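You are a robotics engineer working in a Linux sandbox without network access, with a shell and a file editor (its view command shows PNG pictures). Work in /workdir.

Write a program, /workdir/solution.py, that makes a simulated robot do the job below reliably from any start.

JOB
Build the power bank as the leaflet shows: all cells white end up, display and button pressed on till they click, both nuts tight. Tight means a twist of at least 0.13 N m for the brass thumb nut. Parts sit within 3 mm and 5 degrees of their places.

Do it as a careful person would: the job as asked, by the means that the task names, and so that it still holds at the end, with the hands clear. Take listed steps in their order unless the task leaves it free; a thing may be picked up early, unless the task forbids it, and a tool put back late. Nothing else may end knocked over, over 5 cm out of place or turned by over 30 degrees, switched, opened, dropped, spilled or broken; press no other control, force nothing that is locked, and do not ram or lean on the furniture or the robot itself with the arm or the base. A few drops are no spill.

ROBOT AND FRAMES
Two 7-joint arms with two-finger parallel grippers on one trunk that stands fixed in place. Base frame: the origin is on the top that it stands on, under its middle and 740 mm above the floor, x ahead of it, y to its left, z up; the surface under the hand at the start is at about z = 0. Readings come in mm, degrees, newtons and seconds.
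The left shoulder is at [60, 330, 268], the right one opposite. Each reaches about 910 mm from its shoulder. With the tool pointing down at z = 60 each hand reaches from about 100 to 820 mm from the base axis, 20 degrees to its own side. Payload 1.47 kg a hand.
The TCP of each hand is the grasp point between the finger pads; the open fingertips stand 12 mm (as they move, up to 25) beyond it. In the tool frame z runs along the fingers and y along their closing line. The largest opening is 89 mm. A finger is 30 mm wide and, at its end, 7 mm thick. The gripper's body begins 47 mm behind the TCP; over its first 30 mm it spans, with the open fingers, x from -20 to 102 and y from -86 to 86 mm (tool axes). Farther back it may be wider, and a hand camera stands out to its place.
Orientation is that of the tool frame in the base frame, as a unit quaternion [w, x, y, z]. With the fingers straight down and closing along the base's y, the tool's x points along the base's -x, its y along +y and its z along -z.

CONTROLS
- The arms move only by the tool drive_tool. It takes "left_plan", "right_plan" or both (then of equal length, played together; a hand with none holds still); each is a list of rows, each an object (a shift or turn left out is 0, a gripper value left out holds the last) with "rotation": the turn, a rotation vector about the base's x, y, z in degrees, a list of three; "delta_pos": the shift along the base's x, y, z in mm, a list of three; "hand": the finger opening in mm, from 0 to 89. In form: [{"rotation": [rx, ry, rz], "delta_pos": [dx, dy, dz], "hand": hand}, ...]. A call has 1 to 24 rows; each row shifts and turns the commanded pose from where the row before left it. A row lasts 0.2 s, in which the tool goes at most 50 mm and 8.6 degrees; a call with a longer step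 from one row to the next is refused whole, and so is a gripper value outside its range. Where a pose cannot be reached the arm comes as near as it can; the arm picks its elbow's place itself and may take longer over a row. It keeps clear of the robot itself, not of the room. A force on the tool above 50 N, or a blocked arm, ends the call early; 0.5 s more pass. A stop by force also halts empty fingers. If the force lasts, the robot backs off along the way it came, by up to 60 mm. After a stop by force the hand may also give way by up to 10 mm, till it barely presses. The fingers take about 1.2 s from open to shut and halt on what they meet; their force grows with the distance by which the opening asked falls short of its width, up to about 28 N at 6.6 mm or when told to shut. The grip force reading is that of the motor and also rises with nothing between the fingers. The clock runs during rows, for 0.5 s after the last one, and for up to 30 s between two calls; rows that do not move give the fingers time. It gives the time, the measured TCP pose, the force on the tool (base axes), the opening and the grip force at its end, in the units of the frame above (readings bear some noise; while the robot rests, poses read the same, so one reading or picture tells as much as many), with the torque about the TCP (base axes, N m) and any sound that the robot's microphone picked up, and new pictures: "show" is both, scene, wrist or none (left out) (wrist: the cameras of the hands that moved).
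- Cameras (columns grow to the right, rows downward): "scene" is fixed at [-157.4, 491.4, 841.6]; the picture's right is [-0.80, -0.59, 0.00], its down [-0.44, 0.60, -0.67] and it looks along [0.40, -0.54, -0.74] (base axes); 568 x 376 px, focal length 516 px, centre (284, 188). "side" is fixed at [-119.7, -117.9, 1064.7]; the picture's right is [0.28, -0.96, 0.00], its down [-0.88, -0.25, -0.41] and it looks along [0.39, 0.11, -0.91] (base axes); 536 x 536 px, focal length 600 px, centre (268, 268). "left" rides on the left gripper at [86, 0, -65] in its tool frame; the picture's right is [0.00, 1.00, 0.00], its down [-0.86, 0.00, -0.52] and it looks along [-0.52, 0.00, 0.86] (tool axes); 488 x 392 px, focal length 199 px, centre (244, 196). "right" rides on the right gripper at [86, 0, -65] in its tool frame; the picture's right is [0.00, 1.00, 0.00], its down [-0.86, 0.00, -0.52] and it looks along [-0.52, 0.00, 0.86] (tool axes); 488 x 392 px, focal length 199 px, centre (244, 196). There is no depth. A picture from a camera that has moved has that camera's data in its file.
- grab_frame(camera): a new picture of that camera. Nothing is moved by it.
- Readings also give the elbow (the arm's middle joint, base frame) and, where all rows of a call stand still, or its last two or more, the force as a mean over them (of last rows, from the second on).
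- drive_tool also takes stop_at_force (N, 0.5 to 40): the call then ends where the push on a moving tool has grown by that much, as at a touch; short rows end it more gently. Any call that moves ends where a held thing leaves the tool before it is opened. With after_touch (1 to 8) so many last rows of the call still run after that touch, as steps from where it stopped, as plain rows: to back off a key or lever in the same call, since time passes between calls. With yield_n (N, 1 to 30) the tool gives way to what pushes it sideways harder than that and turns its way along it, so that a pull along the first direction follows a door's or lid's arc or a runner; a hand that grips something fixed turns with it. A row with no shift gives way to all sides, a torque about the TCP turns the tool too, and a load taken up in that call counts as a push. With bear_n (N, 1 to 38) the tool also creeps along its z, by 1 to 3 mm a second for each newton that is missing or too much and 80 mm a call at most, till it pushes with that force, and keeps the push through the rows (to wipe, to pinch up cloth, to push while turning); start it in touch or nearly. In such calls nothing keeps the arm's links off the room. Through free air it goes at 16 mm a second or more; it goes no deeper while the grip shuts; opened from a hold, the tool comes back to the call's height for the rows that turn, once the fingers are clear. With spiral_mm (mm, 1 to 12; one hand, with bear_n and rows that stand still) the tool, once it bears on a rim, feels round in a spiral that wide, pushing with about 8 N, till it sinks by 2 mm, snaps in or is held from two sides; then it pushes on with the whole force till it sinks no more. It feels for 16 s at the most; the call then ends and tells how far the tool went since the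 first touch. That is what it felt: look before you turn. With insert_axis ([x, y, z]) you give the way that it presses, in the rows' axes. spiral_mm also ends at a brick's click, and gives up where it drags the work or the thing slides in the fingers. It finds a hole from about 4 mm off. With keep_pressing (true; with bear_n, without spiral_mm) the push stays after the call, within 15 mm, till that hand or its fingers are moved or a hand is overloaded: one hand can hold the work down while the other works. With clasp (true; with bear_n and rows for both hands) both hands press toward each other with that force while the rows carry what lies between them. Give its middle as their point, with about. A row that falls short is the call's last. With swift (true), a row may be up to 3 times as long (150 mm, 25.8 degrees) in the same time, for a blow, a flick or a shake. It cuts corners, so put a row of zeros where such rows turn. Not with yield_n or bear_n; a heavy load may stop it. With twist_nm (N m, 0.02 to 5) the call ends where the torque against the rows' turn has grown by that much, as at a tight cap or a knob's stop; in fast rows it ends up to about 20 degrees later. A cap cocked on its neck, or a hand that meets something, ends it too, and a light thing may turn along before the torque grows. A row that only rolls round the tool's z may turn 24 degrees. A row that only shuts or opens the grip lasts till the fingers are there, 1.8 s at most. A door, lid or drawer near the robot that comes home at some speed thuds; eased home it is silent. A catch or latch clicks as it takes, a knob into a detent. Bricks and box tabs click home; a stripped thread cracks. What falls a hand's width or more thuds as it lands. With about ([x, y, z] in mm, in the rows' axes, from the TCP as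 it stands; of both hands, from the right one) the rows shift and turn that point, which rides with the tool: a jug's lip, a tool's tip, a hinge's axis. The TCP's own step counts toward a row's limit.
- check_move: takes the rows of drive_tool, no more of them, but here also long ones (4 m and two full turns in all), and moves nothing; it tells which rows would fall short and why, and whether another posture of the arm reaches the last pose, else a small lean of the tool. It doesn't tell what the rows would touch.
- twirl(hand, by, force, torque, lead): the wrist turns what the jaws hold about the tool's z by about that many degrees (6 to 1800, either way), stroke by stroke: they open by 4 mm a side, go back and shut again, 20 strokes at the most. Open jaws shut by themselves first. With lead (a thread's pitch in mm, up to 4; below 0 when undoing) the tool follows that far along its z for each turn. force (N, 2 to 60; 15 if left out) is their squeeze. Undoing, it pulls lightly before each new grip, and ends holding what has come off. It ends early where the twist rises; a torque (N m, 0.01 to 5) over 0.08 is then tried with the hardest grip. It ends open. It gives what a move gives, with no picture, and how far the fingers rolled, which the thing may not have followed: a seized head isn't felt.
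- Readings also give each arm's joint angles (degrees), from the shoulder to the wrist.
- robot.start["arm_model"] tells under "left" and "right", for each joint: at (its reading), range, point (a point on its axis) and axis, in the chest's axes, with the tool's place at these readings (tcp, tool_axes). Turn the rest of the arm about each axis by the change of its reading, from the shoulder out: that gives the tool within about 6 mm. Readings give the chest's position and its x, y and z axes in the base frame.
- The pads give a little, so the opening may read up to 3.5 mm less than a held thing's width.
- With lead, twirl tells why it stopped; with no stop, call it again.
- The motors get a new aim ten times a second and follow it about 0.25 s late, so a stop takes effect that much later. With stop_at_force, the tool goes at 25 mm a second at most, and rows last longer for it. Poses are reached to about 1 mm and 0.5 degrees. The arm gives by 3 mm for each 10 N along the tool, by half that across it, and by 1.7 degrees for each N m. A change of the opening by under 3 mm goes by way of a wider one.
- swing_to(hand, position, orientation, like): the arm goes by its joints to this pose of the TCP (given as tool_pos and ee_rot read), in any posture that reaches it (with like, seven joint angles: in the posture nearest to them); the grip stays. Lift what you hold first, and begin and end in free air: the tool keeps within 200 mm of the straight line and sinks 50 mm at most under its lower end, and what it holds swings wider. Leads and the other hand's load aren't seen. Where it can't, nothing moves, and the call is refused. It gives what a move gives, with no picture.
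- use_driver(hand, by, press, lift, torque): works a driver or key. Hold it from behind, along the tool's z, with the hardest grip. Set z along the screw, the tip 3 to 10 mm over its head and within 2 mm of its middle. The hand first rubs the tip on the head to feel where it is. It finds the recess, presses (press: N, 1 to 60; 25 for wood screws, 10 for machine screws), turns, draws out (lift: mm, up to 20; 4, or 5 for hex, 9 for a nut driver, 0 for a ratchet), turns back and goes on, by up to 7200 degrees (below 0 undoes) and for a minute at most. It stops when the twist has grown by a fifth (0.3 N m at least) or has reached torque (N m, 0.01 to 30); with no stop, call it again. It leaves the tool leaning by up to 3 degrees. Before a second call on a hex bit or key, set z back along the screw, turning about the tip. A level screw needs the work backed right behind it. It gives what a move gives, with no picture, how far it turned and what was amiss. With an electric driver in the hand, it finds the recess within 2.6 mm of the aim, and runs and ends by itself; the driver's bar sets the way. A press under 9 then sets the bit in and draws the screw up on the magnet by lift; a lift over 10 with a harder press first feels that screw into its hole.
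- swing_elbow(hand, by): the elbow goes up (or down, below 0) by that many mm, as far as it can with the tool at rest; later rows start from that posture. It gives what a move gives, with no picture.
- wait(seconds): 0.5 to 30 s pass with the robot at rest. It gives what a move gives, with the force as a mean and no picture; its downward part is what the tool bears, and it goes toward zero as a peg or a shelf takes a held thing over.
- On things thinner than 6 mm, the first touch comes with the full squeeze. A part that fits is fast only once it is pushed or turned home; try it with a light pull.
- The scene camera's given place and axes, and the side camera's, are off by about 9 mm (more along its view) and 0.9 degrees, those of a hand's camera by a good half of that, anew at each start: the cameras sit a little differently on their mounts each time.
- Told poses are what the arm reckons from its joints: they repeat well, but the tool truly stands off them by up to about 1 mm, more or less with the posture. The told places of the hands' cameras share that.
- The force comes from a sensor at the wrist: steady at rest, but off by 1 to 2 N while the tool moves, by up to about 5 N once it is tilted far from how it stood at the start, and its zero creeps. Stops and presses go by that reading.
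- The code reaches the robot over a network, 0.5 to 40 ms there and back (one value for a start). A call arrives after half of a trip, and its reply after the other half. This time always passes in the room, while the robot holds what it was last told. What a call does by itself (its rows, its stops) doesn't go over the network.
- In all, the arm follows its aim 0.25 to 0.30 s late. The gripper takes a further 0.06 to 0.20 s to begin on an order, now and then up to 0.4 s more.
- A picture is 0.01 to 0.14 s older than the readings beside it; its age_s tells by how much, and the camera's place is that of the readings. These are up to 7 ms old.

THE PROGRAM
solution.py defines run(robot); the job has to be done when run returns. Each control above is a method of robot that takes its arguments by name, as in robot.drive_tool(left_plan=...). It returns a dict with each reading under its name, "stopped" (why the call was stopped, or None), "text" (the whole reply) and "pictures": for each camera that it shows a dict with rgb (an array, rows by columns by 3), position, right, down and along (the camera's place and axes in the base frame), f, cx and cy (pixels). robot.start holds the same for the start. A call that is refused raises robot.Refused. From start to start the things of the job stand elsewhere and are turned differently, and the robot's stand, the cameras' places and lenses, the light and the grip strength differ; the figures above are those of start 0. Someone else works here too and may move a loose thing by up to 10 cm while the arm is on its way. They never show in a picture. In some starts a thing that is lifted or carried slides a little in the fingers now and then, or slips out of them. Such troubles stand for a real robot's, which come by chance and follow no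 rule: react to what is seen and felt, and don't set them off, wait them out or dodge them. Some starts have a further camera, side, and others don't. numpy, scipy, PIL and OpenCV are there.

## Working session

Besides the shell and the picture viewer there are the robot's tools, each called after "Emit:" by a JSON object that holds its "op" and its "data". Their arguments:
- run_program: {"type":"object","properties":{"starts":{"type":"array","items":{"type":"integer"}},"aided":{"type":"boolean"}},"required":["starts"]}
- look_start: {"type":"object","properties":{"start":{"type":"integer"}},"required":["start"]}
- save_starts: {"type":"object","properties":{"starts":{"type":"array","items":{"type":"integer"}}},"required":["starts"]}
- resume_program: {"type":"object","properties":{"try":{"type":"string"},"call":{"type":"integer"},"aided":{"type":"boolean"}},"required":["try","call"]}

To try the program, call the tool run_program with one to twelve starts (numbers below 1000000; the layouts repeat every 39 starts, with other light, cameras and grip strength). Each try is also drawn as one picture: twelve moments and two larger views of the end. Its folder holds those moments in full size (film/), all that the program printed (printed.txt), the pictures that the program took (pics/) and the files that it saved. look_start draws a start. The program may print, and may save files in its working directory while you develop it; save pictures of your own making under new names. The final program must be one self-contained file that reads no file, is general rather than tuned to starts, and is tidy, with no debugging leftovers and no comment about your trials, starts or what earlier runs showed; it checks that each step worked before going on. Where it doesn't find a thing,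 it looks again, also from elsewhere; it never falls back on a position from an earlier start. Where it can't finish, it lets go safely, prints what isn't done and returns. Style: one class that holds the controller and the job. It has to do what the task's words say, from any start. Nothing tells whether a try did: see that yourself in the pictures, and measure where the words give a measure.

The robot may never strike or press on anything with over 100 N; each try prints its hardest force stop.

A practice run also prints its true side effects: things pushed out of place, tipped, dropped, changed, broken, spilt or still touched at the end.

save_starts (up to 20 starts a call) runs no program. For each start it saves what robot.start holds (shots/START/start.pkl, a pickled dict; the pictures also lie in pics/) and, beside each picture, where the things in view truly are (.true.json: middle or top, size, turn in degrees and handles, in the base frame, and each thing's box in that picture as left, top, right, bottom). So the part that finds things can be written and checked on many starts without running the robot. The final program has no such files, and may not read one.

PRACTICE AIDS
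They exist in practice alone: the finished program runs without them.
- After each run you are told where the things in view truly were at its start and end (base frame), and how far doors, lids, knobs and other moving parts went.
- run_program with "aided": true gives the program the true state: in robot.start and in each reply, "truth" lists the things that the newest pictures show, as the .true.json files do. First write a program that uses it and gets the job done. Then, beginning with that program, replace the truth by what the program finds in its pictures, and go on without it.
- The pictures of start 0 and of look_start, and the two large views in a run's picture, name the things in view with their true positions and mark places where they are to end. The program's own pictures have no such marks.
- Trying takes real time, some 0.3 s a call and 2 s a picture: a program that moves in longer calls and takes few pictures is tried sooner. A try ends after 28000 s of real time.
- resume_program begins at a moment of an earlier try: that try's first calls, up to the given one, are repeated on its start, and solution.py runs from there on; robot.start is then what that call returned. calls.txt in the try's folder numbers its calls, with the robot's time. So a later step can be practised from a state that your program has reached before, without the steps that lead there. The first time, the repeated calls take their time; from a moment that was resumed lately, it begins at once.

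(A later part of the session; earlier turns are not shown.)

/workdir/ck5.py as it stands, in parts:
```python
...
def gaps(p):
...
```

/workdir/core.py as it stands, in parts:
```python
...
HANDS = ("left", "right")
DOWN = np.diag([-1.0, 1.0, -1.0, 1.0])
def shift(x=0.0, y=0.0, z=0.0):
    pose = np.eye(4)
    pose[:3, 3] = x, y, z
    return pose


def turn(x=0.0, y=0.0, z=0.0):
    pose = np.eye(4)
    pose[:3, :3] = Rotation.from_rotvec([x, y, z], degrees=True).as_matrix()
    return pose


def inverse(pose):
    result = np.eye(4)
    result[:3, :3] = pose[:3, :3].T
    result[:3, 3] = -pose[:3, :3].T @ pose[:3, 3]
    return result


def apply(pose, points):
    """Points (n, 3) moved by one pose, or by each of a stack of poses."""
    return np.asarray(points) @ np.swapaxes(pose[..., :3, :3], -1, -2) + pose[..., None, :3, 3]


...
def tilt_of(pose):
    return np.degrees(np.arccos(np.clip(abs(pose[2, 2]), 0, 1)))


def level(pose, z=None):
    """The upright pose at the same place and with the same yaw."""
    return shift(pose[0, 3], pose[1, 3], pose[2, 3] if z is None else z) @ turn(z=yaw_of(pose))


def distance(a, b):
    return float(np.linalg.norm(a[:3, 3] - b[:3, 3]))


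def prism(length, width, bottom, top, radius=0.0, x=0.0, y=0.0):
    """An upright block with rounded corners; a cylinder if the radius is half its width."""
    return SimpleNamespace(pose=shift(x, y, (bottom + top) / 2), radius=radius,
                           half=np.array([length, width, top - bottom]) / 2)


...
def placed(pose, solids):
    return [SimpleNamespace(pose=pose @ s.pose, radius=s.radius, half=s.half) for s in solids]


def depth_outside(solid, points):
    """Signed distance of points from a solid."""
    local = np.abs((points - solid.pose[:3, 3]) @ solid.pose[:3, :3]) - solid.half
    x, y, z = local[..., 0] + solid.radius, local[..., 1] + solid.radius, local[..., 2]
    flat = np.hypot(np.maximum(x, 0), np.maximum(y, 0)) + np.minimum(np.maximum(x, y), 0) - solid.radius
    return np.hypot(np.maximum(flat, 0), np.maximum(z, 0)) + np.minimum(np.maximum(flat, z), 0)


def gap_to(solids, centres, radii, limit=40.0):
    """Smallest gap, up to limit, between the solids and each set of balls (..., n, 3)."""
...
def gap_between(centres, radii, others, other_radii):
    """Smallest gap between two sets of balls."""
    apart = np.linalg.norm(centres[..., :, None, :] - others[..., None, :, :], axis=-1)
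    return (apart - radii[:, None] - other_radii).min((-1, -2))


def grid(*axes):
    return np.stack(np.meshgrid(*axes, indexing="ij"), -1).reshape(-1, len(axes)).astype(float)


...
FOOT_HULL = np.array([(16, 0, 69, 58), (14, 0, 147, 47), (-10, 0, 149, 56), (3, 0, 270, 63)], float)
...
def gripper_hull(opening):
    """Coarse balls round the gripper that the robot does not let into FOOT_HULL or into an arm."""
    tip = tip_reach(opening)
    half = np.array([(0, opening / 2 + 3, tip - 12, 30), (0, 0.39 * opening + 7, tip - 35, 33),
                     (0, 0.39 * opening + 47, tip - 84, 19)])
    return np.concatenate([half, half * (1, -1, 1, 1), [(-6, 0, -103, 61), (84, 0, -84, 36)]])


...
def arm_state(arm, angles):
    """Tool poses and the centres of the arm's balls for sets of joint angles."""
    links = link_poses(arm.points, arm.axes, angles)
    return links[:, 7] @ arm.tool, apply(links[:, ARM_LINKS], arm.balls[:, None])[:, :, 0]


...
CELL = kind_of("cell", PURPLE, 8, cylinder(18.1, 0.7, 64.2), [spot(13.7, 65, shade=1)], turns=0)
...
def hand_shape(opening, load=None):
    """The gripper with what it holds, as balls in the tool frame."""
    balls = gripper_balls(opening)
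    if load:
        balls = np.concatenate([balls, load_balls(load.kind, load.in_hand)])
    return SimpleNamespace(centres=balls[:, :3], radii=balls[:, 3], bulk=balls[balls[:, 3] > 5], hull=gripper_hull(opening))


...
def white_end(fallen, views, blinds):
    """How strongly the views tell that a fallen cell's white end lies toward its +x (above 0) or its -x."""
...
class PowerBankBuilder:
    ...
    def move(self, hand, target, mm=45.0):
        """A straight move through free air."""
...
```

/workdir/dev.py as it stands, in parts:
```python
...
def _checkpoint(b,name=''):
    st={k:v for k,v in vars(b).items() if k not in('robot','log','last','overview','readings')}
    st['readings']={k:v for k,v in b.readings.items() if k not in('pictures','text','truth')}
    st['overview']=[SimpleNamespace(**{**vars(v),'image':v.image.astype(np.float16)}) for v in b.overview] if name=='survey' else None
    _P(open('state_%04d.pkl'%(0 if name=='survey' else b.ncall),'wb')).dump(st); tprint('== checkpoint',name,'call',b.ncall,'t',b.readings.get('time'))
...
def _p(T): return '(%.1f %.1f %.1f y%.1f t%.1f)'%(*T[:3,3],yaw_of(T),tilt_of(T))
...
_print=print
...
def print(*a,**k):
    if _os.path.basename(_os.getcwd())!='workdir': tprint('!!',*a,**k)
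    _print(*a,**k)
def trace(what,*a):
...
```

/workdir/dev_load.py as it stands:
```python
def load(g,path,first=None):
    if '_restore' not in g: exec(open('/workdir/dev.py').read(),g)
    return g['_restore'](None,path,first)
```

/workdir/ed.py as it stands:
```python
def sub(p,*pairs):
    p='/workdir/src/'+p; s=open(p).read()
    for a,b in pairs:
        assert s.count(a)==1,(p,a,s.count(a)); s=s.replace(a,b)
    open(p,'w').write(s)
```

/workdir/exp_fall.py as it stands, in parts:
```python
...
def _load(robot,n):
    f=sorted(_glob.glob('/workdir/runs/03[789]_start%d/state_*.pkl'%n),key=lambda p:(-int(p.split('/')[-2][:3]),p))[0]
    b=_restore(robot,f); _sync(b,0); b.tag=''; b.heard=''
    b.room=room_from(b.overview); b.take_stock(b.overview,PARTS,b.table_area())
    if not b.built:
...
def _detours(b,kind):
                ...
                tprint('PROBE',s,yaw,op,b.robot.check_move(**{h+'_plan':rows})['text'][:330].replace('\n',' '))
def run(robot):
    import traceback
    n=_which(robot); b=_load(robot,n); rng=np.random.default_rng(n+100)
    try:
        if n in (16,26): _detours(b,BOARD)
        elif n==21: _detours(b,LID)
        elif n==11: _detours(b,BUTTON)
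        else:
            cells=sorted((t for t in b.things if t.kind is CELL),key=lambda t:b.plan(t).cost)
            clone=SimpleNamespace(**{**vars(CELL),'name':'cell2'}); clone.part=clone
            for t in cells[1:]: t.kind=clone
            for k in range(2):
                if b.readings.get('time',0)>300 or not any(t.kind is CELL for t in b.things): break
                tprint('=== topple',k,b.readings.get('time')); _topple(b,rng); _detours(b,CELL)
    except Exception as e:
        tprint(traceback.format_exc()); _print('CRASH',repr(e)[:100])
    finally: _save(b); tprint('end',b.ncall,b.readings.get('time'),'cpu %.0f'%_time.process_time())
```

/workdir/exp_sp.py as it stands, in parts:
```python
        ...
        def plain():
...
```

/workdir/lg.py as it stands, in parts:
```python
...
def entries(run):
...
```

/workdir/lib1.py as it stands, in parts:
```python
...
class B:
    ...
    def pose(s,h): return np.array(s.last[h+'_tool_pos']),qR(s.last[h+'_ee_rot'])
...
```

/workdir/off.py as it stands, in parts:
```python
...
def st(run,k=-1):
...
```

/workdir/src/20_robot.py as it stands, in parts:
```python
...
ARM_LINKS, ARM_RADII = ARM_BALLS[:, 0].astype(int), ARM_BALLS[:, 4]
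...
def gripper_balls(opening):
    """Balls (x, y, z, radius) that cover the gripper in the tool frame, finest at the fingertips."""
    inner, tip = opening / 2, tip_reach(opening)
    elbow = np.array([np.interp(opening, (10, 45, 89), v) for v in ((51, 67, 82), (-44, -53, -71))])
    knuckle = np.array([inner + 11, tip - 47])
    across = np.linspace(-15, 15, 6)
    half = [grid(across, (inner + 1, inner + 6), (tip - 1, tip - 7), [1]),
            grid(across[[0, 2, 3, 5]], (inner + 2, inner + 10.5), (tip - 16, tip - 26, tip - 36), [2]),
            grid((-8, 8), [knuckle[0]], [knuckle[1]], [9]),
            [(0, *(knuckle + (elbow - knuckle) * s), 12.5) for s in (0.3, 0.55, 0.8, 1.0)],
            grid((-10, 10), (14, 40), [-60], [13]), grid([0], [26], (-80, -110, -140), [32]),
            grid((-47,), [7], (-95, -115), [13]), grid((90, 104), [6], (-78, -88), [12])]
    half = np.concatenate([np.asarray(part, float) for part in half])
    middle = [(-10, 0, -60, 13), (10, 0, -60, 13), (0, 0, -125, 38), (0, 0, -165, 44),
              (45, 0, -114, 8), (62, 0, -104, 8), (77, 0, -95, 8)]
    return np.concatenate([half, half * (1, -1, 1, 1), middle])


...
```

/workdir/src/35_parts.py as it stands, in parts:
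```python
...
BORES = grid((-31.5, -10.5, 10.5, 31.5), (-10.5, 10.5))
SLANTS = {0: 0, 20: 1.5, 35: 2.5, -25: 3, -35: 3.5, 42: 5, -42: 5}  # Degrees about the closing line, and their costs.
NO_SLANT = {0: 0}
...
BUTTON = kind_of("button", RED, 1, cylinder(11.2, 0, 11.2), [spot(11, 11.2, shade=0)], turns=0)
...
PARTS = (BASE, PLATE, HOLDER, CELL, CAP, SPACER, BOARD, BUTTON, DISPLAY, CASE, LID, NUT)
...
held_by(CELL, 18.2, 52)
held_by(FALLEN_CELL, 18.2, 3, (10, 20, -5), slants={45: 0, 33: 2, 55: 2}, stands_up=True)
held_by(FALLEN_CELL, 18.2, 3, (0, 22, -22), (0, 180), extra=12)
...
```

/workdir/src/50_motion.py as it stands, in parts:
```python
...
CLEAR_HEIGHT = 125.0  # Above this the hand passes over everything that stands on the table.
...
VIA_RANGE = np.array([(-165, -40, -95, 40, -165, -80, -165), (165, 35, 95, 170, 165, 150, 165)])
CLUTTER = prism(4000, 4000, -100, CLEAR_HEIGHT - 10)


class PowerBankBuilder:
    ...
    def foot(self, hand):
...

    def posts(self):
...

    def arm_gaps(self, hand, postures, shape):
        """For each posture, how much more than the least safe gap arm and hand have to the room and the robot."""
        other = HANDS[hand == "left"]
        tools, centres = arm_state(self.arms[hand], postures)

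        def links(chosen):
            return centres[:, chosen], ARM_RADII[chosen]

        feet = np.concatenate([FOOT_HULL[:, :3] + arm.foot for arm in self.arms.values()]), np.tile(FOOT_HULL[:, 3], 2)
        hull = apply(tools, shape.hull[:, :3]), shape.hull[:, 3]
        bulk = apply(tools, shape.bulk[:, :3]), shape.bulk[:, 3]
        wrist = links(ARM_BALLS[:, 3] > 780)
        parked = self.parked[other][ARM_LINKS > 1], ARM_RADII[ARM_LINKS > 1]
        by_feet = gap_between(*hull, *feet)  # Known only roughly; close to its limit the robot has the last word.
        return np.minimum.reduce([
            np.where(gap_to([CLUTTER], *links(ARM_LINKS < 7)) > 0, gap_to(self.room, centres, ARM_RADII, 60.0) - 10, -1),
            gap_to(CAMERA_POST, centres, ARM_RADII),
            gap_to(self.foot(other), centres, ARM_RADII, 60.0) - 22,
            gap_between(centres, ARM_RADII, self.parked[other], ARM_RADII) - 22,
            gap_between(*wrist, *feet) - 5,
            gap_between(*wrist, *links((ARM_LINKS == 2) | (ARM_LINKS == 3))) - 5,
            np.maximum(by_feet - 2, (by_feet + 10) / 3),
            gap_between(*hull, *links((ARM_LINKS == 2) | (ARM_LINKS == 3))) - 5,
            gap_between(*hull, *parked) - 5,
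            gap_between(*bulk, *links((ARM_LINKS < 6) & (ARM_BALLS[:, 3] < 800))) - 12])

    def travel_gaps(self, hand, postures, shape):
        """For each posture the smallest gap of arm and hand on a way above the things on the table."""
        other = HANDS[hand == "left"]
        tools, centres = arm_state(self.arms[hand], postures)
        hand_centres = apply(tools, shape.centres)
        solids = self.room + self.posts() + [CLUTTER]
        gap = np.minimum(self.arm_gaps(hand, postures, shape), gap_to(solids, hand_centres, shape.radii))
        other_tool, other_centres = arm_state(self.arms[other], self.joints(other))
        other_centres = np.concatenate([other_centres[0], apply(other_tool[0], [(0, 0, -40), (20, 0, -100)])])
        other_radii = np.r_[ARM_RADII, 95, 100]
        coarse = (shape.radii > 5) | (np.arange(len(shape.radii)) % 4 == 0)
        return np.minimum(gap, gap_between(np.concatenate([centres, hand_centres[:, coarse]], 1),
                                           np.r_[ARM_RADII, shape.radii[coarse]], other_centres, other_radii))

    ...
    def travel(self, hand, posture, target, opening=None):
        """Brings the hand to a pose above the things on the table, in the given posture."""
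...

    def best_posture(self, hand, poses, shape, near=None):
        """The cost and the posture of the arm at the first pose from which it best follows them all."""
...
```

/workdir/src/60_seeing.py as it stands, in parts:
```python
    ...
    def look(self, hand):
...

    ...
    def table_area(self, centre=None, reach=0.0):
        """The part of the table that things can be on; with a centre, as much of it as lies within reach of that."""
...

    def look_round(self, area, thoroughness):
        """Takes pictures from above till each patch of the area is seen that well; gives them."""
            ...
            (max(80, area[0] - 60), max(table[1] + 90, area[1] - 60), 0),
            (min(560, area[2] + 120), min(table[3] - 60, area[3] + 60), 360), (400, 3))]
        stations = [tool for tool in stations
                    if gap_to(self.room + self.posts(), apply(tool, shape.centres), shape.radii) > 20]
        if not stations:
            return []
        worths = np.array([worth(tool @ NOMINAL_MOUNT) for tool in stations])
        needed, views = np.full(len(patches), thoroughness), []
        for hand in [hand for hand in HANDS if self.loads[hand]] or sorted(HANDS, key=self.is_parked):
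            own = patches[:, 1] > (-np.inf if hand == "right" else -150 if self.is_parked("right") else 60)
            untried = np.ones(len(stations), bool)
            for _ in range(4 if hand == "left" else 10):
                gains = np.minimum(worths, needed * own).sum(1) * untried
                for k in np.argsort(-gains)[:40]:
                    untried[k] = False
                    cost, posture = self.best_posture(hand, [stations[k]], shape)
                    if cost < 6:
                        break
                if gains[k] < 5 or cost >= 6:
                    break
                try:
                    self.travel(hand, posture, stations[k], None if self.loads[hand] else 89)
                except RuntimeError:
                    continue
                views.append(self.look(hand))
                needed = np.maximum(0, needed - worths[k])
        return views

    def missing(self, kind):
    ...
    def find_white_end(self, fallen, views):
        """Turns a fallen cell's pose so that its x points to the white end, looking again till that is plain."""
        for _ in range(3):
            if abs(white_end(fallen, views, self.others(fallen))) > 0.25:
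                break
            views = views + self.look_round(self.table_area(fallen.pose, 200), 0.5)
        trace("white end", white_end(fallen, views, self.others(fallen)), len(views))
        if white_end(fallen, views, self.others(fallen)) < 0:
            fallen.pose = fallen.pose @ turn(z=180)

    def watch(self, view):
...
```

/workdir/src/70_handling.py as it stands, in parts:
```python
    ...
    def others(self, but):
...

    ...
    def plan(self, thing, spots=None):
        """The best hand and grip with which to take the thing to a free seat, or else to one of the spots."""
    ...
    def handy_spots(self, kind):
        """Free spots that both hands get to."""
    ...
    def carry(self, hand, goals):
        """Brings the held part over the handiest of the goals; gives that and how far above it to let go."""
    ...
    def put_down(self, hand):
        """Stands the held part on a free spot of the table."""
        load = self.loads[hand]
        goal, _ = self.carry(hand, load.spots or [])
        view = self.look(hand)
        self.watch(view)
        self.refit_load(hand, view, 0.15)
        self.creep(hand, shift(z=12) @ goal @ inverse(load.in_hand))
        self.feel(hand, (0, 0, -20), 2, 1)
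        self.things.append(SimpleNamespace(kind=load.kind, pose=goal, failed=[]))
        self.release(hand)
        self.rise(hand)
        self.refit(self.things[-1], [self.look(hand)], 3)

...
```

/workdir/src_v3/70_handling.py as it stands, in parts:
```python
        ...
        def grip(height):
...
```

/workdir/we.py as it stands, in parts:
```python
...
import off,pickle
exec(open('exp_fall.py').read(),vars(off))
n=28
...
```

View /workdir/runs/043_start31/film.png

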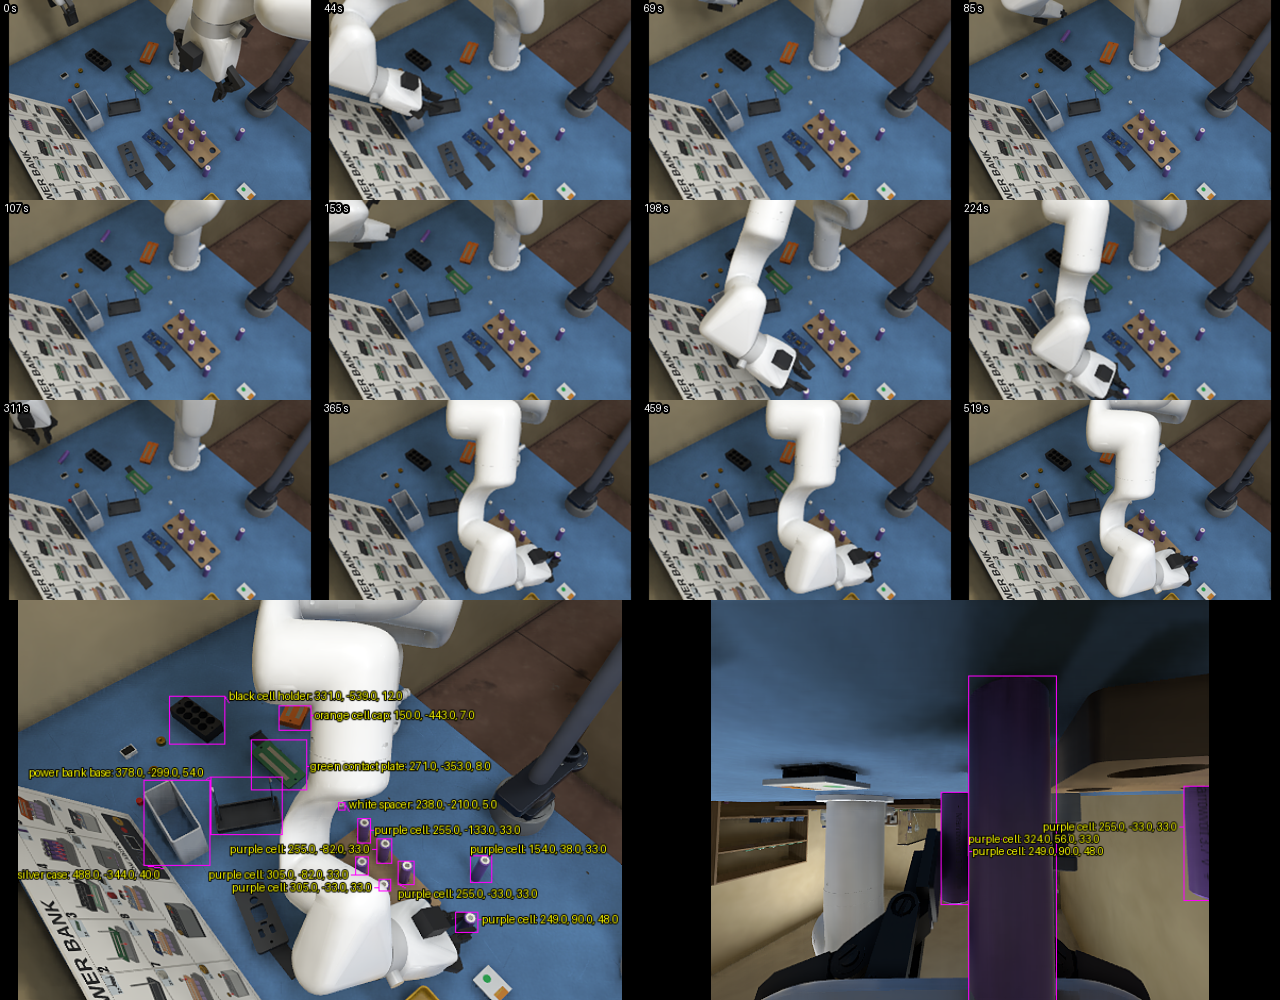

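```bash
cd /workdir && export OMP_NUM_THREADS=1 && ls runs/*/ck.pkl; cat ck6.py | head -60
```

```text
runs/038_start13/ck.pkl
runs/038_start15/ck.pkl
runs/038_start16/ck.pkl
runs/038_start17/ck.pkl
runs/038_start20/ck.pkl
runs/038_start22/ck.pkl
runs/038_start23/ck.pkl
runs/038_start24/ck.pkl
runs/038_start25/ck.pkl
runs/038_start26/ck.pkl
runs/038_start27/ck.pkl
runs/038_start5/ck.pkl
from off import *
from off import _print
import pickle
def hull(opening):
    tip=tip_reach(opening)
    half=np.array([(0,opening/2+3,tip-12,30),(0,0.39*opening+7,tip-35,33),(0,0.39*opening+47,tip-84,19)])
    return np.concatenate([half,half*(1,-1,1,1),[(-6,0,-103,61),(84,0,-84,36)]])
FOOT=np.array([(16,0,69,58),(8,0,147,53),(3,0,270,63)],float)
def g2(arms,hand,q,qo,op):
    tools,c=arm_state(arms[hand],q); H=hull(op); hc=apply(tools,H[:,:3]); other=HANDS[hand=='left']
    oc=arm_state(arms[other],qo)[1][0]; low=(ARM_LINKS>1)&(ARM_LINKS<4); wr=ARM_LINKS>4
    f=np.concatenate([FOOT[:,:3]+arms[h].foot for h in HANDS]); fr=np.tile(FOOT[:,3],2)
    return np.array([gap_between(hc,H[:,3],f,fr),np.minimum(gap_between(hc,H[:,3],c[:,low],ARM_RADII[low]),gap_between(hc,H[:,3],oc[low],ARM_RADII[low])),
      gap_between(c[:,wr],ARM_RADII[wr]-6,f,fr),gap_between(c[:,wr],ARM_RADII[wr]-6,c[:,low],ARM_RADII[low])])[:,0]
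if __name__=='__main__':
    R=[r for r in pickle.load(open('bound.pkl','rb')) if r['what']!='post' and r['deg']<1 and r['short']<=8.5]
    g=np.array([g2(r['arms'],r['hand'],r['q'],r['qo'],r['op']) for r in R])
    for k in range(4): s=g.argmin(1)==k; _print(k,s.sum(),np.percentile(g[s,k],[1,5,25,50,75,90,95,99]) if s.any() else '')
    arms=R[0]['arms']; seen={}
    for f in glob.glob('runs/03[3478]*/swings.txt'):
        for l in open(f):
            w=l.split(); v=np.array(w[2:],float); ok=not np.isnan(v[14])
            seen.setdefault((w[1],)+tuple((v[14:21] if ok else v[7:14]).round()),[0,0,v[14:21] if ok else v[7:14]])[int(ok)]+=1
    A=np.array([np.r_[bad,good,g2(arms,k[0],q,PARKED,25)] for k,(bad,good,q) in seen.items()])
    _print('accepted lowest',[np.sort(A[A[:,1]>0,2+k])[:7].round() for k in range(4)])
    B=A[(A[:,1]==0)]; _print(len(B)); _print(B[B[:,2:].min(1)<35].round().astype(int).tolist())
```

```bash
cd /workdir && export OMP_NUM_THREADS=1 && cat > ck7.py <<'E'
from off import *
from off import _print
import pickle
R=[r for r in pickle.load(open('bound.pkl','rb')) if r['what']!='post' and r['deg']<1 and r['short']<=8.5]
_print(len(R),R[0].keys())
rows=[]
for r in R:
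    T=arm_state(r['arms'][r['hand']],r['q'])[0][0]
    feet=np.concatenate([FOOT_HULL[:, :3] + arm.foot for arm in r['arms'].values()]), np.tile(FOOT_HULL[:, 3], 2)
    h=gripper_hull(r['op']); gaps=(np.linalg.norm(apply(T,h[:,:3])[:,None]-feet[0],axis=-1)-h[:,3:]-feet[1])
    f=min((a.foot for a in r['arms'].values()),key=lambda f:np.linalg.norm(T[:2,3]-f[:2])); d=T[:2,3]-f[:2]
    if T[2,3]<30 and tilt_of(T)>25 and r['op']<30: rows.append((r['what'],round(tilt_of(T)),'camup' if T[2,0]>0 else 'camdn',round(r['op']),round(np.linalg.norm(d)),round(np.degrees(np.arctan2(d[1],d[0]))),round(gaps.min(),1),[int(i) for i in np.unravel_index(gaps.argmin(),gaps.shape)]))
for x in sorted(rows): _print(*x)
E
python3 ck7.py | awk 'NR<2 || NR%2==0' | head -70; python3 - <<'E'
import pickle,glob
D=pickle.load(open('/workdir/runs/038_start13/ck.pkl','rb'))
for d in D[:200:25]: print(d['what'],d['text'][:230])
E
```

```text
1364 dict_keys(['what', 'why', 'hand', 'T', 'q', 'qo', 'op', 'short', 'deg', 'centre', 'arms'])
other 25 camdn 21 90 -20 -0.6 [6, 0]
other 26 camup 27 129 83 0.3 [7, 6]
other 27 camdn 21 88 15 0.5 [6, 4]
other 27 camup 21 119 -83 0.8 [7, 2]
other 27 camup 27 122 83 -0.0 [7, 6]
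other 27 camup 27 130 83 1.8 [7, 6]
other 28 camdn 21 90 15 0.5 [1, 4]
other 29 camup 27 114 83 1.5 [7, 6]
other 30 camdn 21 87 -20 1.1 [1, 0]
other 30 camup 21 114 -83 -0.7 [7, 2]
other 31 camdn 21 90 -20 0.2 [1, 0]
other 31 camup 21 112 -83 -3.3 [7, 2]
other 31 camup 21 112 -83 0.2 [7, 2]
other 32 camdn 21 88 15 1.2 [1, 4]
other 32 camup 21 112 -83 -1.1 [7, 2]
other 33 camdn 21 87 15 1.2 [4, 4]
other 34 camdn 21 80 -71 0.5 [4, 0]
other 34 camdn 21 88 15 -1.3 [4, 4]
other 34 camdn 27 93 9 0.5 [1, 4]
other 35 camdn 21 74 -71 0.5 [1, 0]
other 35 camdn 26 79 65 1.8 [4, 4]
other 35 camdn 27 89 9 0.2 [4, 4]
other 36 camdn 21 89 15 0.2 [4, 4]
other 36 camup 27 113 25 1.4 [7, 5]
other 37 camup 20 109 89 0.8 [7, 6]
other 37 camup 26 102 -71 -0.2 [7, 2]
other 37 camup 27 111 25 2.3 [7, 5]
other 38 camdn 21 73 -71 -1.7 [4, 0]
other 38 camdn 21 88 15 0.5 [1, 4]
other 38 camdn 21 90 49 2.7 [1, 4]
other 38 camdn 27 90 9 -0.4 [4, 4]
other 38 camup 21 98 -83 -1.6 [7, 2]
other 38 camup 21 106 -21 0.6 [7, 1]
other 38 camup 27 104 25 3.2 [7, 5]
other 38 camup 27 106 81 -1.7 [7, 6]
other 39 camdn 21 81 49 2.3 [4, 4]
other 39 camdn 26 74 65 -0.4 [1, 4]
other 39 camup 21 106 -21 0.0 [7, 1]
other 40 camup 21 103 -21 -0.6 [7, 1]
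other 40 camup 26 95 -71 0.3 [7, 2]
other 40 camup 26 96 -71 0.2 [7, 2]
other 40 camup 27 97 81 0.2 [7, 6]
other 41 camdn 21 87 15 -0.0 [1, 4]
other 41 camup 21 96 -83 -0.7 [7, 2]
other 41 camup 26 95 -71 0.3 [7, 2]
other 41 camup 27 95 81 -0.9 [7, 6]
other 42 camdn 26 81 65 0.4 [1, 4]
other 42 camdn 27 85 9 -0.4 [4, 4]
other 43 camdn 21 71 -71 0.2 [4, 0]
other 43 camdn 26 82 65 -0.7 [1, 4]
other 43 camup 21 98 -21 0.8 [7, 1]
other 44 camdn 21 82 49 -0.2 [1, 4]
other 44 camup 21 89 -21 -0.2 [1, 0]
other 44 camup 27 102 25 2.6 [7, 5]
other 45 camdn 21 82 49 0.1 [1, 4]
other 45 camup 21 97 -21 -0.8 [7, 1]
other 45 camup 27 90 81 2.8 [7, 6]
other 46 camdn 26 80 65 -0.2 [1, 4]
other 47 camdn 21 82 49 -0.6 [1, 4]
other 47 camup 26 82 -71 -0.5 [7, 2]
other 47 camup 27 81 81 1.1 [7, 6]
other 48 camup 20 82 89 -0.7 [7, 6]
other 49 camdn 21 77 49 0.7 [1, 4]
other 49 camup 26 77 -71 -0.2 [7, 2]
other 50 camup 27 78 81 -0.5 [7, 6]
own 25 camdn 27 86 85 8.8 [4, 0]
own 27 camdn 27 81 85 6.7 [4, 0]
own 27 camdn 27 96 85 6.5 [6, 0]
own 28 camup 21 122 73 2.1 [7, 6]
other right hand would fall short: row 22, 23, 24 (row 22: the arm would meet the robot's body; short by 7.0 mm and 0.0 degrees; no clear posture reaches the last pose from here)
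own right hand would fall short: row 19, 20, 21, 22, 23, 24 (row 19: the arm would meet the robot's body; short by 8.0 mm and 0.0 degrees; no clear posture reaches the last pose from here)
other right hand would fall short: row 16, 17, 18, 19, 20, 21, 22, 23, 24 (row 16: the arm would meet the robot's body; short by 4.0 mm and 0.0 degrees; no clear posture reaches the last pose from here)
own right hand would fall short: row 18, 19, 20, 21, 22, 23, 24 (row 18: the arm would meet the robot's body; short by 7.0 mm and 0.0 degrees; no clear posture reaches the last pose from here)
post every row is in reach
other right hand would fall short: row 18, 19, 20, 21, 22, 23, 24 (row 18: the arm would meet the other arm; short by 8.0 mm and 0.0 degrees; no clear posture reaches the last pose from here)
own right hand would fall short: row 18, 19, 20, 21, 22, 23, 24 (row 18: the arm would meet the robot's body; short by 5.0 mm and 0.0 degrees; no clear posture reaches the last pose from here)
```

```bash
cd /workdir && export OMP_NUM_THREADS=1 && cat > ck7.py <<'E'
from off import *
from off import _print
import pickle,collections
R=[r for r in pickle.load(open('bound.pkl','rb')) if r['what']!='post' and r['deg']<1 and r['short']<=8.5]
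G=collections.defaultdict(list); rows=[]
for r in R:
    T=arm_state(r['arms'][r['hand']],r['q'])[0][0]
    feet=np.concatenate([FOOT_HULL[:, :3] + arm.foot for arm in r['arms'].values()]), np.tile(FOOT_HULL[:, 3], 2)
    h=gripper_hull(r['op']); gaps=(np.linalg.norm(apply(T,h[:,:3])[:,None]-feet[0],axis=-1)-h[:,3:]-feet[1])
    i,j=np.unravel_index(gaps.argmin(),gaps.shape)
    f=min((a.foot for a in r['arms'].values()),key=lambda f:np.linalg.norm(T[:2,3]-f[:2])); d=T[:2,3]-f[:2]
    G[(r['what'],r['why'][-12:],int(i)%3 if i<6 else int(i),int(j)%4)].append(gaps.min())
    if r['what']=='own' and T[2,3]<30 and i<6: rows.append((round(np.degrees(np.arctan2(d[1]*np.sign(f[1]),d[0]))),round(r['q'][0]),round(tilt_of(T)),'up' if T[2,0]>0 else 'dn',round(r['op']),round(np.linalg.norm(d)),round(gaps.min(),1),int(i)%3,int(j)%4))
for k in sorted(G):
    if len(G[k])>3: _print(k,len(G[k]),np.percentile(G[k],[5,25,50,75,95]).round(1))
for x in sorted(rows)[::2]: _print(*x)
E
python3 ck7.py
```

```text
('other', 'other', 0, 0) 5 [-0.3  1.2  1.3  1.3  1.5]
('other', 'other', 0, 1) 7 [-0.4 -0.3 -0.   0.4  1.9]
('other', 'other', 0, 2) 8 [-0.5  0.   0.3  0.6  2.5]
('other', 'other', 2, 3) 12 [-8.3 -4.  -1.1 -0.4  1.1]
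('other', 'other', 6, 0) 5 [ 1.4  3.3  8.8 13.5 13.6]
('other', 'other', 6, 3) 28 [-3.9 -0.9  3.3  4.8  6.6]
('other', 'other', 7, 2) 4 [-1.7 -1.5 -0.4  1.1  2.4]
('other', 'other', 7, 3) 89 [-7.1 -3.2  0.5  2.3  4. ]
('other', 'robot', 0, 0) 72 [-1.7  0.1  0.9  1.8  3.2]
('other', 'robot', 0, 1) 27 [-1.6 -0.5 -0.1  0.7  1.5]
('other', 'robot', 0, 2) 16 [-3.5 -2.5 -1.  -0.6  5.1]
('other', 'robot', 1, 0) 86 [-1.6 -0.4  0.3  0.9  2. ]
('other', 'robot', 2, 0) 46 [-2.  -0.7  0.   2.3  8.4]
('other', 'robot', 2, 1) 8 [0.9 1.9 3.2 5.  6.1]
('other', 'robot', 2, 2) 5 [-0.8 -0.2  0.1  0.7  1.4]
('other', 'robot', 6, 0) 34 [-3.7 -1.4  1.   3.3  5. ]
('other', 'robot', 6, 1) 6 [-1.4 -0.7  0.6  0.8  1.2]
('other', 'robot', 6, 2) 12 [-0.4  1.   2.   3.8  5.1]
('other', 'robot', 7, 0) 98 [-2.6 -1.3  0.4  2.2  6.5]
('other', 'robot', 7, 1) 73 [-1.8 -0.4  0.9  1.7  2.8]
('other', 'robot', 7, 2) 99 [-2.8 -1.1  0.1  1.4  5.1]
('own', 'robot', 0, 0) 89 [-2.2 -0.3  0.6  1.5  2.2]
('own', 'robot', 0, 1) 51 [-1.5  0.2  1.   4.   6.5]
('own', 'robot', 0, 2) 24 [-2.9 -2.1 -1.  -0.   4. ]
('own', 'robot', 1, 0) 135 [-2.7 -0.9  0.   0.8  2.5]
('own', 'robot', 2, 0) 14 [ 1.9  7.9 16.5 22.9 31.5]
('own', 'robot', 2, 3) 14 [-7.6  0.6  3.3  7.3  8.4]
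('own', 'robot', 6, 0) 20 [-2.   6.5 21.4 37.9 50.7]
('own', 'robot', 6, 2) 4 [50.1 50.1 50.8 53.8 59.8]
('own', 'robot', 6, 3) 47 [-9.7 -6.4 -2.5  1.5  6.6]
('own', 'robot', 7, 0) 46 [-1.6  1.7  3.6 10.9 25.3]
('own', 'robot', 7, 1) 80 [-3.1 -1.1  0.7  1.5 23.7]
('own', 'robot', 7, 2) 21 [-1.1  1.3  2.8  4.9  9.8]
('own', 'robot', 7, 3) 68 [-11.7  -4.3  -1.3   3.3  38.7]
-88 74 39 dn 27 72 -1.5 1 0
-88 77 34 dn 27 72 -1.2 1 0
-88 80 40 dn 27 74 -0.5 1 0
-78 68 44 dn 21 74 -2.5 1 0
-78 70 40 dn 21 74 -2.9 1 0
-78 73 35 dn 21 74 -0.6 1 0
-78 76 44 dn 21 66 -3.0 1 0
-78 80 34 dn 21 72 0.2 1 0
-65 64 34 dn 21 74 -2.3 1 0
-65 65 39 dn 21 74 -0.5 1 0
-65 70 34 dn 21 72 -1.7 1 0
-65 72 33 dn 21 74 -2.2 1 0
-61 56 30 dn 89 82 0.4 1 0
-61 57 34 dn 89 73 -0.9 1 0
-61 60 40 dn 89 73 0.7 1 0
-61 65 42 dn 89 72 3.5 1 0
-54 77 40 dn 21 82 -0.2 1 0
-54 79 37 dn 21 77 0.6 1 0
-54 84 41 dn 21 78 0.6 1 0
-54 85 45 dn 21 77 0.1 1 0
-54 89 38 dn 21 77 -1.6 1 0
-49 44 33 dn 21 82 -1.1 1 0
-41 -64 50 up 27 87 -0.4 1 0
-40 38 3 dn 89 182 24.3 2 0
-40 39 2 dn 89 177 13.2 2 0
-40 43 11 dn 89 152 2.8 2 0
-20 15 35 dn 27 96 2.2 1 0
-20 20 48 dn 27 89 -0.4 1 0
-20 21 45 dn 27 89 0.1 1 0
-20 24 38 dn 27 87 0.7 1 0
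-20 25 43 dn 27 82 -2.0 1 0
-20 27 42 dn 27 86 0.5 1 0
-20 31 42 dn 27 82 -1.3 1 0
-19 22 10 dn 21 146 7.4 2 0
-13 -2 49 dn 54 90 0.1 0 0
-13 -1 46 dn 54 86 0.8 1 0
-13 1 41 dn 54 90 -0.7 1 0
-13 5 48 dn 54 74 -1.8 1 0
-13 6 43 dn 54 79 -0.1 1 0
-13 8 35 dn 54 82 -0.2 1 0
-13 12 40 dn 54 90 0.9 1 0
-6 -6 33 dn 89 89 0.4 1 0
-6 0 29 dn 89 98 2.2 1 0
-6 2 36 dn 89 82 0.8 1 0
-6 9 38 dn 89 74 -1.8 1 0
-6 11 28 dn 89 95 0.4 1 0
-6 13 40 dn 89 88 0.9 1 0
-2 2 5 up 21 161 18.2 2 0
12 -24 50 dn 21 80 -1.0 1 0
12 -22 39 dn 21 86 0.8 1 0
12 -21 42 dn 21 82 -1.3 1 0
12 -17 45 dn 21 82 -1.1 1 0
12 -15 48 dn 21 87 -0.8 1 0
29 -34 12 dn 27 146 9.3 2 0
29 -31 3 up 27 177 30.3 2 0
50 -12 35 dn 27 80 0.9 1 0
50 -2 40 dn 27 82 0.6 1 0
50 0 45 dn 27 79 -0.3 1 0
50 3 39 dn 27 87 -0.3 1 0
50 4 41 dn 27 85 0.3 1 0
50 7 43 dn 27 82 -1.2 1 0
50 14 46 dn 27 87 -0.3 1 0
57 -55 10 dn 54 161 18.8 2 0
61 -67 38 dn 89 66 1.1 1 0
61 -64 43 dn 89 72 2.7 1 0
61 -59 31 dn 89 78 1.2 1 0
66 -27 36 dn 54 74 -0.8 1 0
66 -24 37 dn 54 81 0.7 1 0
66 -20 49 dn 54 70 -1.7 1 0
66 -11 38 dn 54 88 0.9 1 0
66 -8 41 dn 54 87 1.0 1 0
85 -56 27 dn 27 81 6.7 1 0
85 -42 29 dn 27 79 3.0 1 0
85 -40 31 dn 27 74 -1.2 1 0
```

```bash
cd /workdir && export OMP_NUM_THREADS=1 && cat > g31.py <<'E'
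from off import *
from off import _print,_p
es=lg.entries('runs/043_start31'); e=es[-1]
r=e['readings']; w,x,y,z=r['right_ee_rot']; T=shift(*r['right_tool_pos']); T[:3,:3]=Rotation.from_quat([x,y,z,w]).as_matrix()
ih=e['load'][1]; C=T@ih; _print(_p(C))
T2=shift(249-C[0,3],90-C[1,3],15.5-C[2,3])@T
cell=placed(shift(324,56),CELL.solids); sh=hand_shape(18)
for dz in (0,-15):
    d=depth_outside(cell[0],apply(shift(z=dz)@T2,sh.centres))-sh.radii; _print(dz,d.min(),sh.centres[d.argmin()])
a=np.linspace(0,6.28,12); _print(apply(inverse(T2),np.c_[324+9*np.cos(a),56+9*np.sin(a),np.full(12,64.5)]).round(0))
E
python3 g31.py
```

```text
(250.3 89.8 167.4 y165.1 t0.3)
0 10.72660890270727 [ 10.  14. -60.]
-15 -4.2733910972927305 [ 10.  14. -60.]
[[ 37.  11. -58.]
 [ 35.   7. -55.]
 [ 33.   4. -52.]
 [ 30.   5. -47.]
 [ 28.   8. -44.]
 [ 27.  13. -43.]
 [ 27.  18. -44.]
 [ 30.  21. -47.]
 [ 32.  22. -51.]
 [ 35.  20. -55.]
 [ 36.  16. -57.]
 [ 37.  11. -58.]]
```

```bash
cd /workdir && export OMP_NUM_THREADS=1 && python3 - <<'E'
from ed import sub
sub('20_robot.py',
("grid((-10, 10), (14, 40), [-60], [13]), grid([0], [26], (-80, -110, -140), [32]),",
 "grid((-10, 10), (14, 40), [-60], [13]), [(22, 10, -64, 13)], grid([0], [26], (-80, -110, -140), [32]),"))
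sub('35_parts.py',
("SLANTS = {0: 0, 20: 1.5, 35: 2.5, -25: 3, -35: 3.5, 42: 5, -42: 5}  # Degrees about the closing line, and their costs.",
 "# Degrees by which a grip may slant about the closing line, and their costs.\nSLANTS = {0: 0, 20: 1.5, 35: 2.5, -25: 3, -35: 3.5, 42: 5, -42: 5, 50: 5.5, 58: 6}"),
("slants={45: 0, 33: 2, 55: 2}","slants={45: 0, 52: 1}"))
sub('50_motion.py',
("CLUTTER = prism(4000, 4000, -100, CLEAR_HEIGHT - 10)\n","CLUTTER = prism(4000, 4000, -100, CLEAR_HEIGHT - 10)\nLOW_CLUTTER = prism(4000, 4000, -100, 50)\n"),
("""        return np.minimum.reduce([
            np.where(gap_to([CLUTTER], *links(ARM_LINKS < 7)) > 0, gap_to(self.room, centres, ARM_RADII, 60.0) - 10, -1),
""","""        things = self.others(None) + [LOW_CLUTTER] if gap_to([CLUTTER], *links(ARM_LINKS < 7)).min() < 15 else []
        return np.minimum.reduce([
            gap_to(self.room, centres, ARM_RADII, 60.0) - 10,
            gap_to(things, *links(ARM_LINKS < 7), 60.0) - 10,
"""),
("(by_feet + 10) / 3","(by_feet + 11) / 4"),
("""        gap = np.minimum(self.arm_gaps(hand, postures, shape), gap_to(solids, hand_centres, shape.radii))
""","""        gap = np.minimum.reduce([self.arm_gaps(hand, postures, shape), gap_to(solids, hand_centres, shape.radii),
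                                 gap_to([CLUTTER], centres, ARM_RADII) + 12])
"""))
sub('60_seeing.py',
("""                for k in np.argsort(-gains)[:40]:
                    untried[k] = False
                    cost, posture = self.best_posture(hand, [stations[k]], shape)
                    if cost < 6:
                        break
                if gains[k] < 5 or cost >= 6:
                    break
                try:
                    self.travel(hand, posture, stations[k], None if self.loads[hand] else 89)
                except RuntimeError:
                    continue
                views.append(self.look(hand))
                needed = np.maximum(0, needed - worths[k])
        return views
""","""                for k in [k for k in np.argsort(-gains)[:40] if gains[k] >= 5]:
                    untried[k] = False
                    if self.visit(hand, stations[k]):
                        views.append(self.look(hand))
                        needed = np.maximum(0, needed - worths[k])
                        break
                else:
                    break
        return views

    def visit(self, hand, station):
        \"\"\"Brings the hand to a pose from which to look, if the arm gets there with ease; tells whether it did.\"\"\"
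        cost, posture = self.best_posture(hand, [station], hand_shape(89))
        try:
            if cost < 6:
                self.travel(hand, posture, station, None if self.loads[hand] else 89)
        except RuntimeError:
            return False
        return cost < 6

    def hands_at_work(self):
        \"\"\"The hand that holds something, or else both, the one that is not parked first.\"\"\"
        return [hand for hand in HANDS if self.loads[hand]] or sorted(HANDS, key=self.is_parked)
"""),
("for hand in [hand for hand in HANDS if self.loads[hand]] or sorted(HANDS, key=self.is_parked):\n            own","for hand in self.hands_at_work():\n            own"),
("""        \"\"\"Turns a fallen cell's pose so that its x points to the white end, looking again till that is plain.\"\"\"
        for _ in range(3):
            if abs(white_end(fallen, views, self.others(fallen))) > 0.25:
                break
            views = views + self.look_round(self.table_area(fallen.pose, 200), 0.5)
        trace("white end", white_end(fallen, views, self.others(fallen)), len(views))
        if white_end(fallen, views, self.others(fallen)) < 0:
            fallen.pose = fallen.pose @ turn(z=180)
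""","""        \"\"\"Turns a fallen cell's pose so that its x points to the white end, looking at its ends till that is plain.\"\"\"
        shape, evidence = hand_shape(89), white_end(fallen, views, self.others(fallen))
        stations = [level(fallen.pose, 0) @ turn(z=end + aside) @ shift(-back, 0, 185) @ turn(z=yaw) @ DOWN
                    for yaw, aside, back, end in grid((0, 50, -50), (0, 25, -25), (110, 150), (0, 180))]
        for hand in self.hands_at_work():
            for station in stations:
                if (abs(evidence) < 0.5 and gap_to(self.room + self.posts(), apply(station, shape.centres), shape.radii) > 20
                        and self.visit(hand, station)):
                    evidence += white_end(fallen, [self.look(hand)], self.others(fallen))
                    trace("white end", evidence)
        if evidence < 0:
            fallen.pose = fallen.pose @ turn(z=180)
"""))
sub('70_handling.py',
("""        goal, _ = self.carry(hand, load.spots or [])
""","""        goal, _ = self.carry(hand, load.spots or [])
        load.spots = [spot for spot in load.spots if distance(spot, goal) > 1]
"""))
s=open('exp_fall.py').read()
s=s.replace("elif n==11: _detours(b,BUTTON)","elif n==11: _detours(b,BUTTON)\n        elif n in (20,35,36,9): _near(b)").replace(">300",">200")
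s=s.replace("def run(robot):","""def _near(b):
    t=min((t for t in b.things if t.kind in PARTS),key=lambda t:min(np.linalg.norm(t.pose[:2,3]-a.foot[:2]) for a in b.arms.values()))
    clone=SimpleNamespace(**{**vars(t.kind),'name':'other'}); clone.part=clone
    for o in b.things:
        if o.kind is t.kind and o is not t: o.kind=clone
    _detours(b,t.kind)
def run(robot):""")
open('exp_fall.py','w').write(s)
E
./build.sh exp_fall.py; cat > t_near.py <<'E'
from off import *
from off import _print,_p
import off,pickle,time
exec(open('exp_fall.py').read(),vars(off))
for n in map(int,sys.argv[1:]):
    s=pickle.load(open('shots/%d/start.pkl'%n,'rb')); b=off._load(SimpleNamespace(start=s),n)
    t=min((t for t in b.things if t.kind in PARTS),key=lambda t:min(np.linalg.norm(t.pose[:2,3]-a.foot[:2]) for a in b.arms.values()))
    for k in range(3):
        t0=time.time(); p=b.plan(t,b.handy_spots(t.kind))
        if p.cost==np.inf: _print(n,'inf'); break
        T=t.pose@p.turned@p.grip.pose; h=gripper_hull(p.opening)
        feet=np.concatenate([FOOT_HULL[:, :3] + arm.foot for arm in b.arms.values()]), np.tile(FOOT_HULL[:, 3], 2)
        _print(n,t.kind.name,_p(t.pose),round(p.cost,1),p.hand,round(tilt_of(T)),'up' if T[2,0]>0 else 'dn',p.opening,'hull %.1f'%gap_between(apply(T,h[:,:3]),h[:,3],*feet),p.posture.round(),'%.0fs'%(time.time()-t0),flush=True); t.failed.append(T)
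E
(python3 t_near.py 11 20 9 & python3 t_near.py 35 36; wait)
```

```text
2075 solution.py
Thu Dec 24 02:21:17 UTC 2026
11 button (146.6 -331.1 0.0 y0.6 t0.0) 21.8 right 58 up 20.2 hull 1.8 [ 56.  45. -67. 107.  20. 113. 150.] 11s
11 button (146.6 -331.1 0.0 y0.6 t0.0) 29.8 right 58 up 20.2 hull 1.8 [ 56.  45. -67. 107.  20. 113. 150.] 12s
11 button (146.6 -331.1 0.0 y0.6 t0.0) 37.8 right 58 up 20.2 hull 1.8 [ 56.  45. -67. 107.  20. 113. 150.] 9s
20 spacer (108.7 -245.5 0.1 y-0.2 t0.0) 11.0 left 42 up 21 hull 11.4 [  52.    9.   10.  127.   58.   47. -115.] 16s
20 spacer (108.7 -245.5 0.1 y-0.2 t0.0) 16.4 left 35 dn 21 hull 13.2 [ 83.   3.  -9. 135.  58.  30.  85.] 9s
20 spacer (108.7 -245.5 0.1 y-0.2 t0.0) 21.3 right 50 up 21 hull 14.0 [   8.   33.   82.  126.  -22.  103. -160.] 9sTraceback (most recent call last):
  File "/workdir/t_near.py", line 6, in <module>
    s=pickle.load(open('shots/%d/start.pkl'%n,'rb')); b=off._load(SimpleNamespace(start=s),n)
                                                        ~~~~~~~~~^^^^^^^^^^^^^^^^^^^^^^^^^^^^
  File "<string>", line 8, in _load
  File "<string>", line 780, in room_from
  File "<string>", line 665, in colour_shares
AttributeError: 'float' object has no attribute 'astype'
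Traceback (most recent call last):
  File "/workdir/t_near.py", line 6, in <module>
    s=pickle.load(open('shots/%d/start.pkl'%n,'rb')); b=off._load(SimpleNamespace(start=s),n)
                                                        ~~~~~~~~~^^^^^^^^^^^^^^^^^^^^^^^^^^^^
  File "<string>", line 8, in _load
  File "<string>", line 780, in room_from
  File "<string>", line 665, in colour_shares
AttributeError: 'float' object has no attribute 'astype'
```

```bash
cd /workdir && export OMP_NUM_THREADS=1 && python3 - <<'E'
from off import *
from off import _checkpoint,_print
import shutil
for n in (9,35):
    b=st('037_start%d'%n,0); b.ncall=0; _print(len(b.overview),len(b.built))
    _checkpoint(b,'survey'); shutil.move('state_0000.pkl','runs/037_start%d/state_0000.pkl'%n)
E
rm -f trace.txt; (python3 t_near.py 9 & python3 t_near.py 35 36; wait)
```

```text
8 1
27 1
35 spacer (40.2 -243.5 -0.1 y-0.7 t0.0) 15.0 left 25 dn 21 hull 11.6 [  90.    3.    4.  135.  -25.   19. -140.] 6s
9 cell (126.1 261.9 -0.0 y-1.8 t0.0) 8.6 right 35 up 27.2 hull 8.5 [ 67.   7.  -2. 120.  45.  49. -97.] 11s
35 spacer (40.2 -243.5 -0.1 y-0.7 t0.0) 22.3 right 50 up 21 hull 10.3 [ -14.   35.   87.  131.  -13.   97. -146.] 8s
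35 spacer (40.2 -243.5 -0.1 y-0.7 t0.0) 23.6 left 58 up 21 hull 15.1 [  9. -42. 117. 114. -24.  57. 115.] 8s
9 cell (126.1 261.9 -0.0 y-1.8 t0.0) 16.3 right 25 dn 27.2 hull 7.0 [ 66.  10.   6. 114.  29.  47. 100.] 15s
36 spacer (149.5 -311.0 0.2 y-0.2 t0.0) 15.6 left 50 up 21 hull 5.5 [  35.   63.   38.   52.   14.   87. -108.] 10s
9 cell (126.1 261.9 -0.0 y-1.8 t0.0) 20.6 right 35 up 27.2 hull 8.5 [ 67.   7.  -2. 120.  45.  49. -97.] 13s
36 spacer (149.5 -311.0 0.2 y-0.2 t0.0) 21.9 left 35 dn 21 hull 2.4 [59. 45.  6. 69. 31. 76. 68.] 7s
36 spacer (149.5 -311.0 0.2 y-0.2 t0.0) 27.6 left 50 up 21 hull 5.5 [  35.   63.   38.   52.   14.   87. -108.] 9s
```

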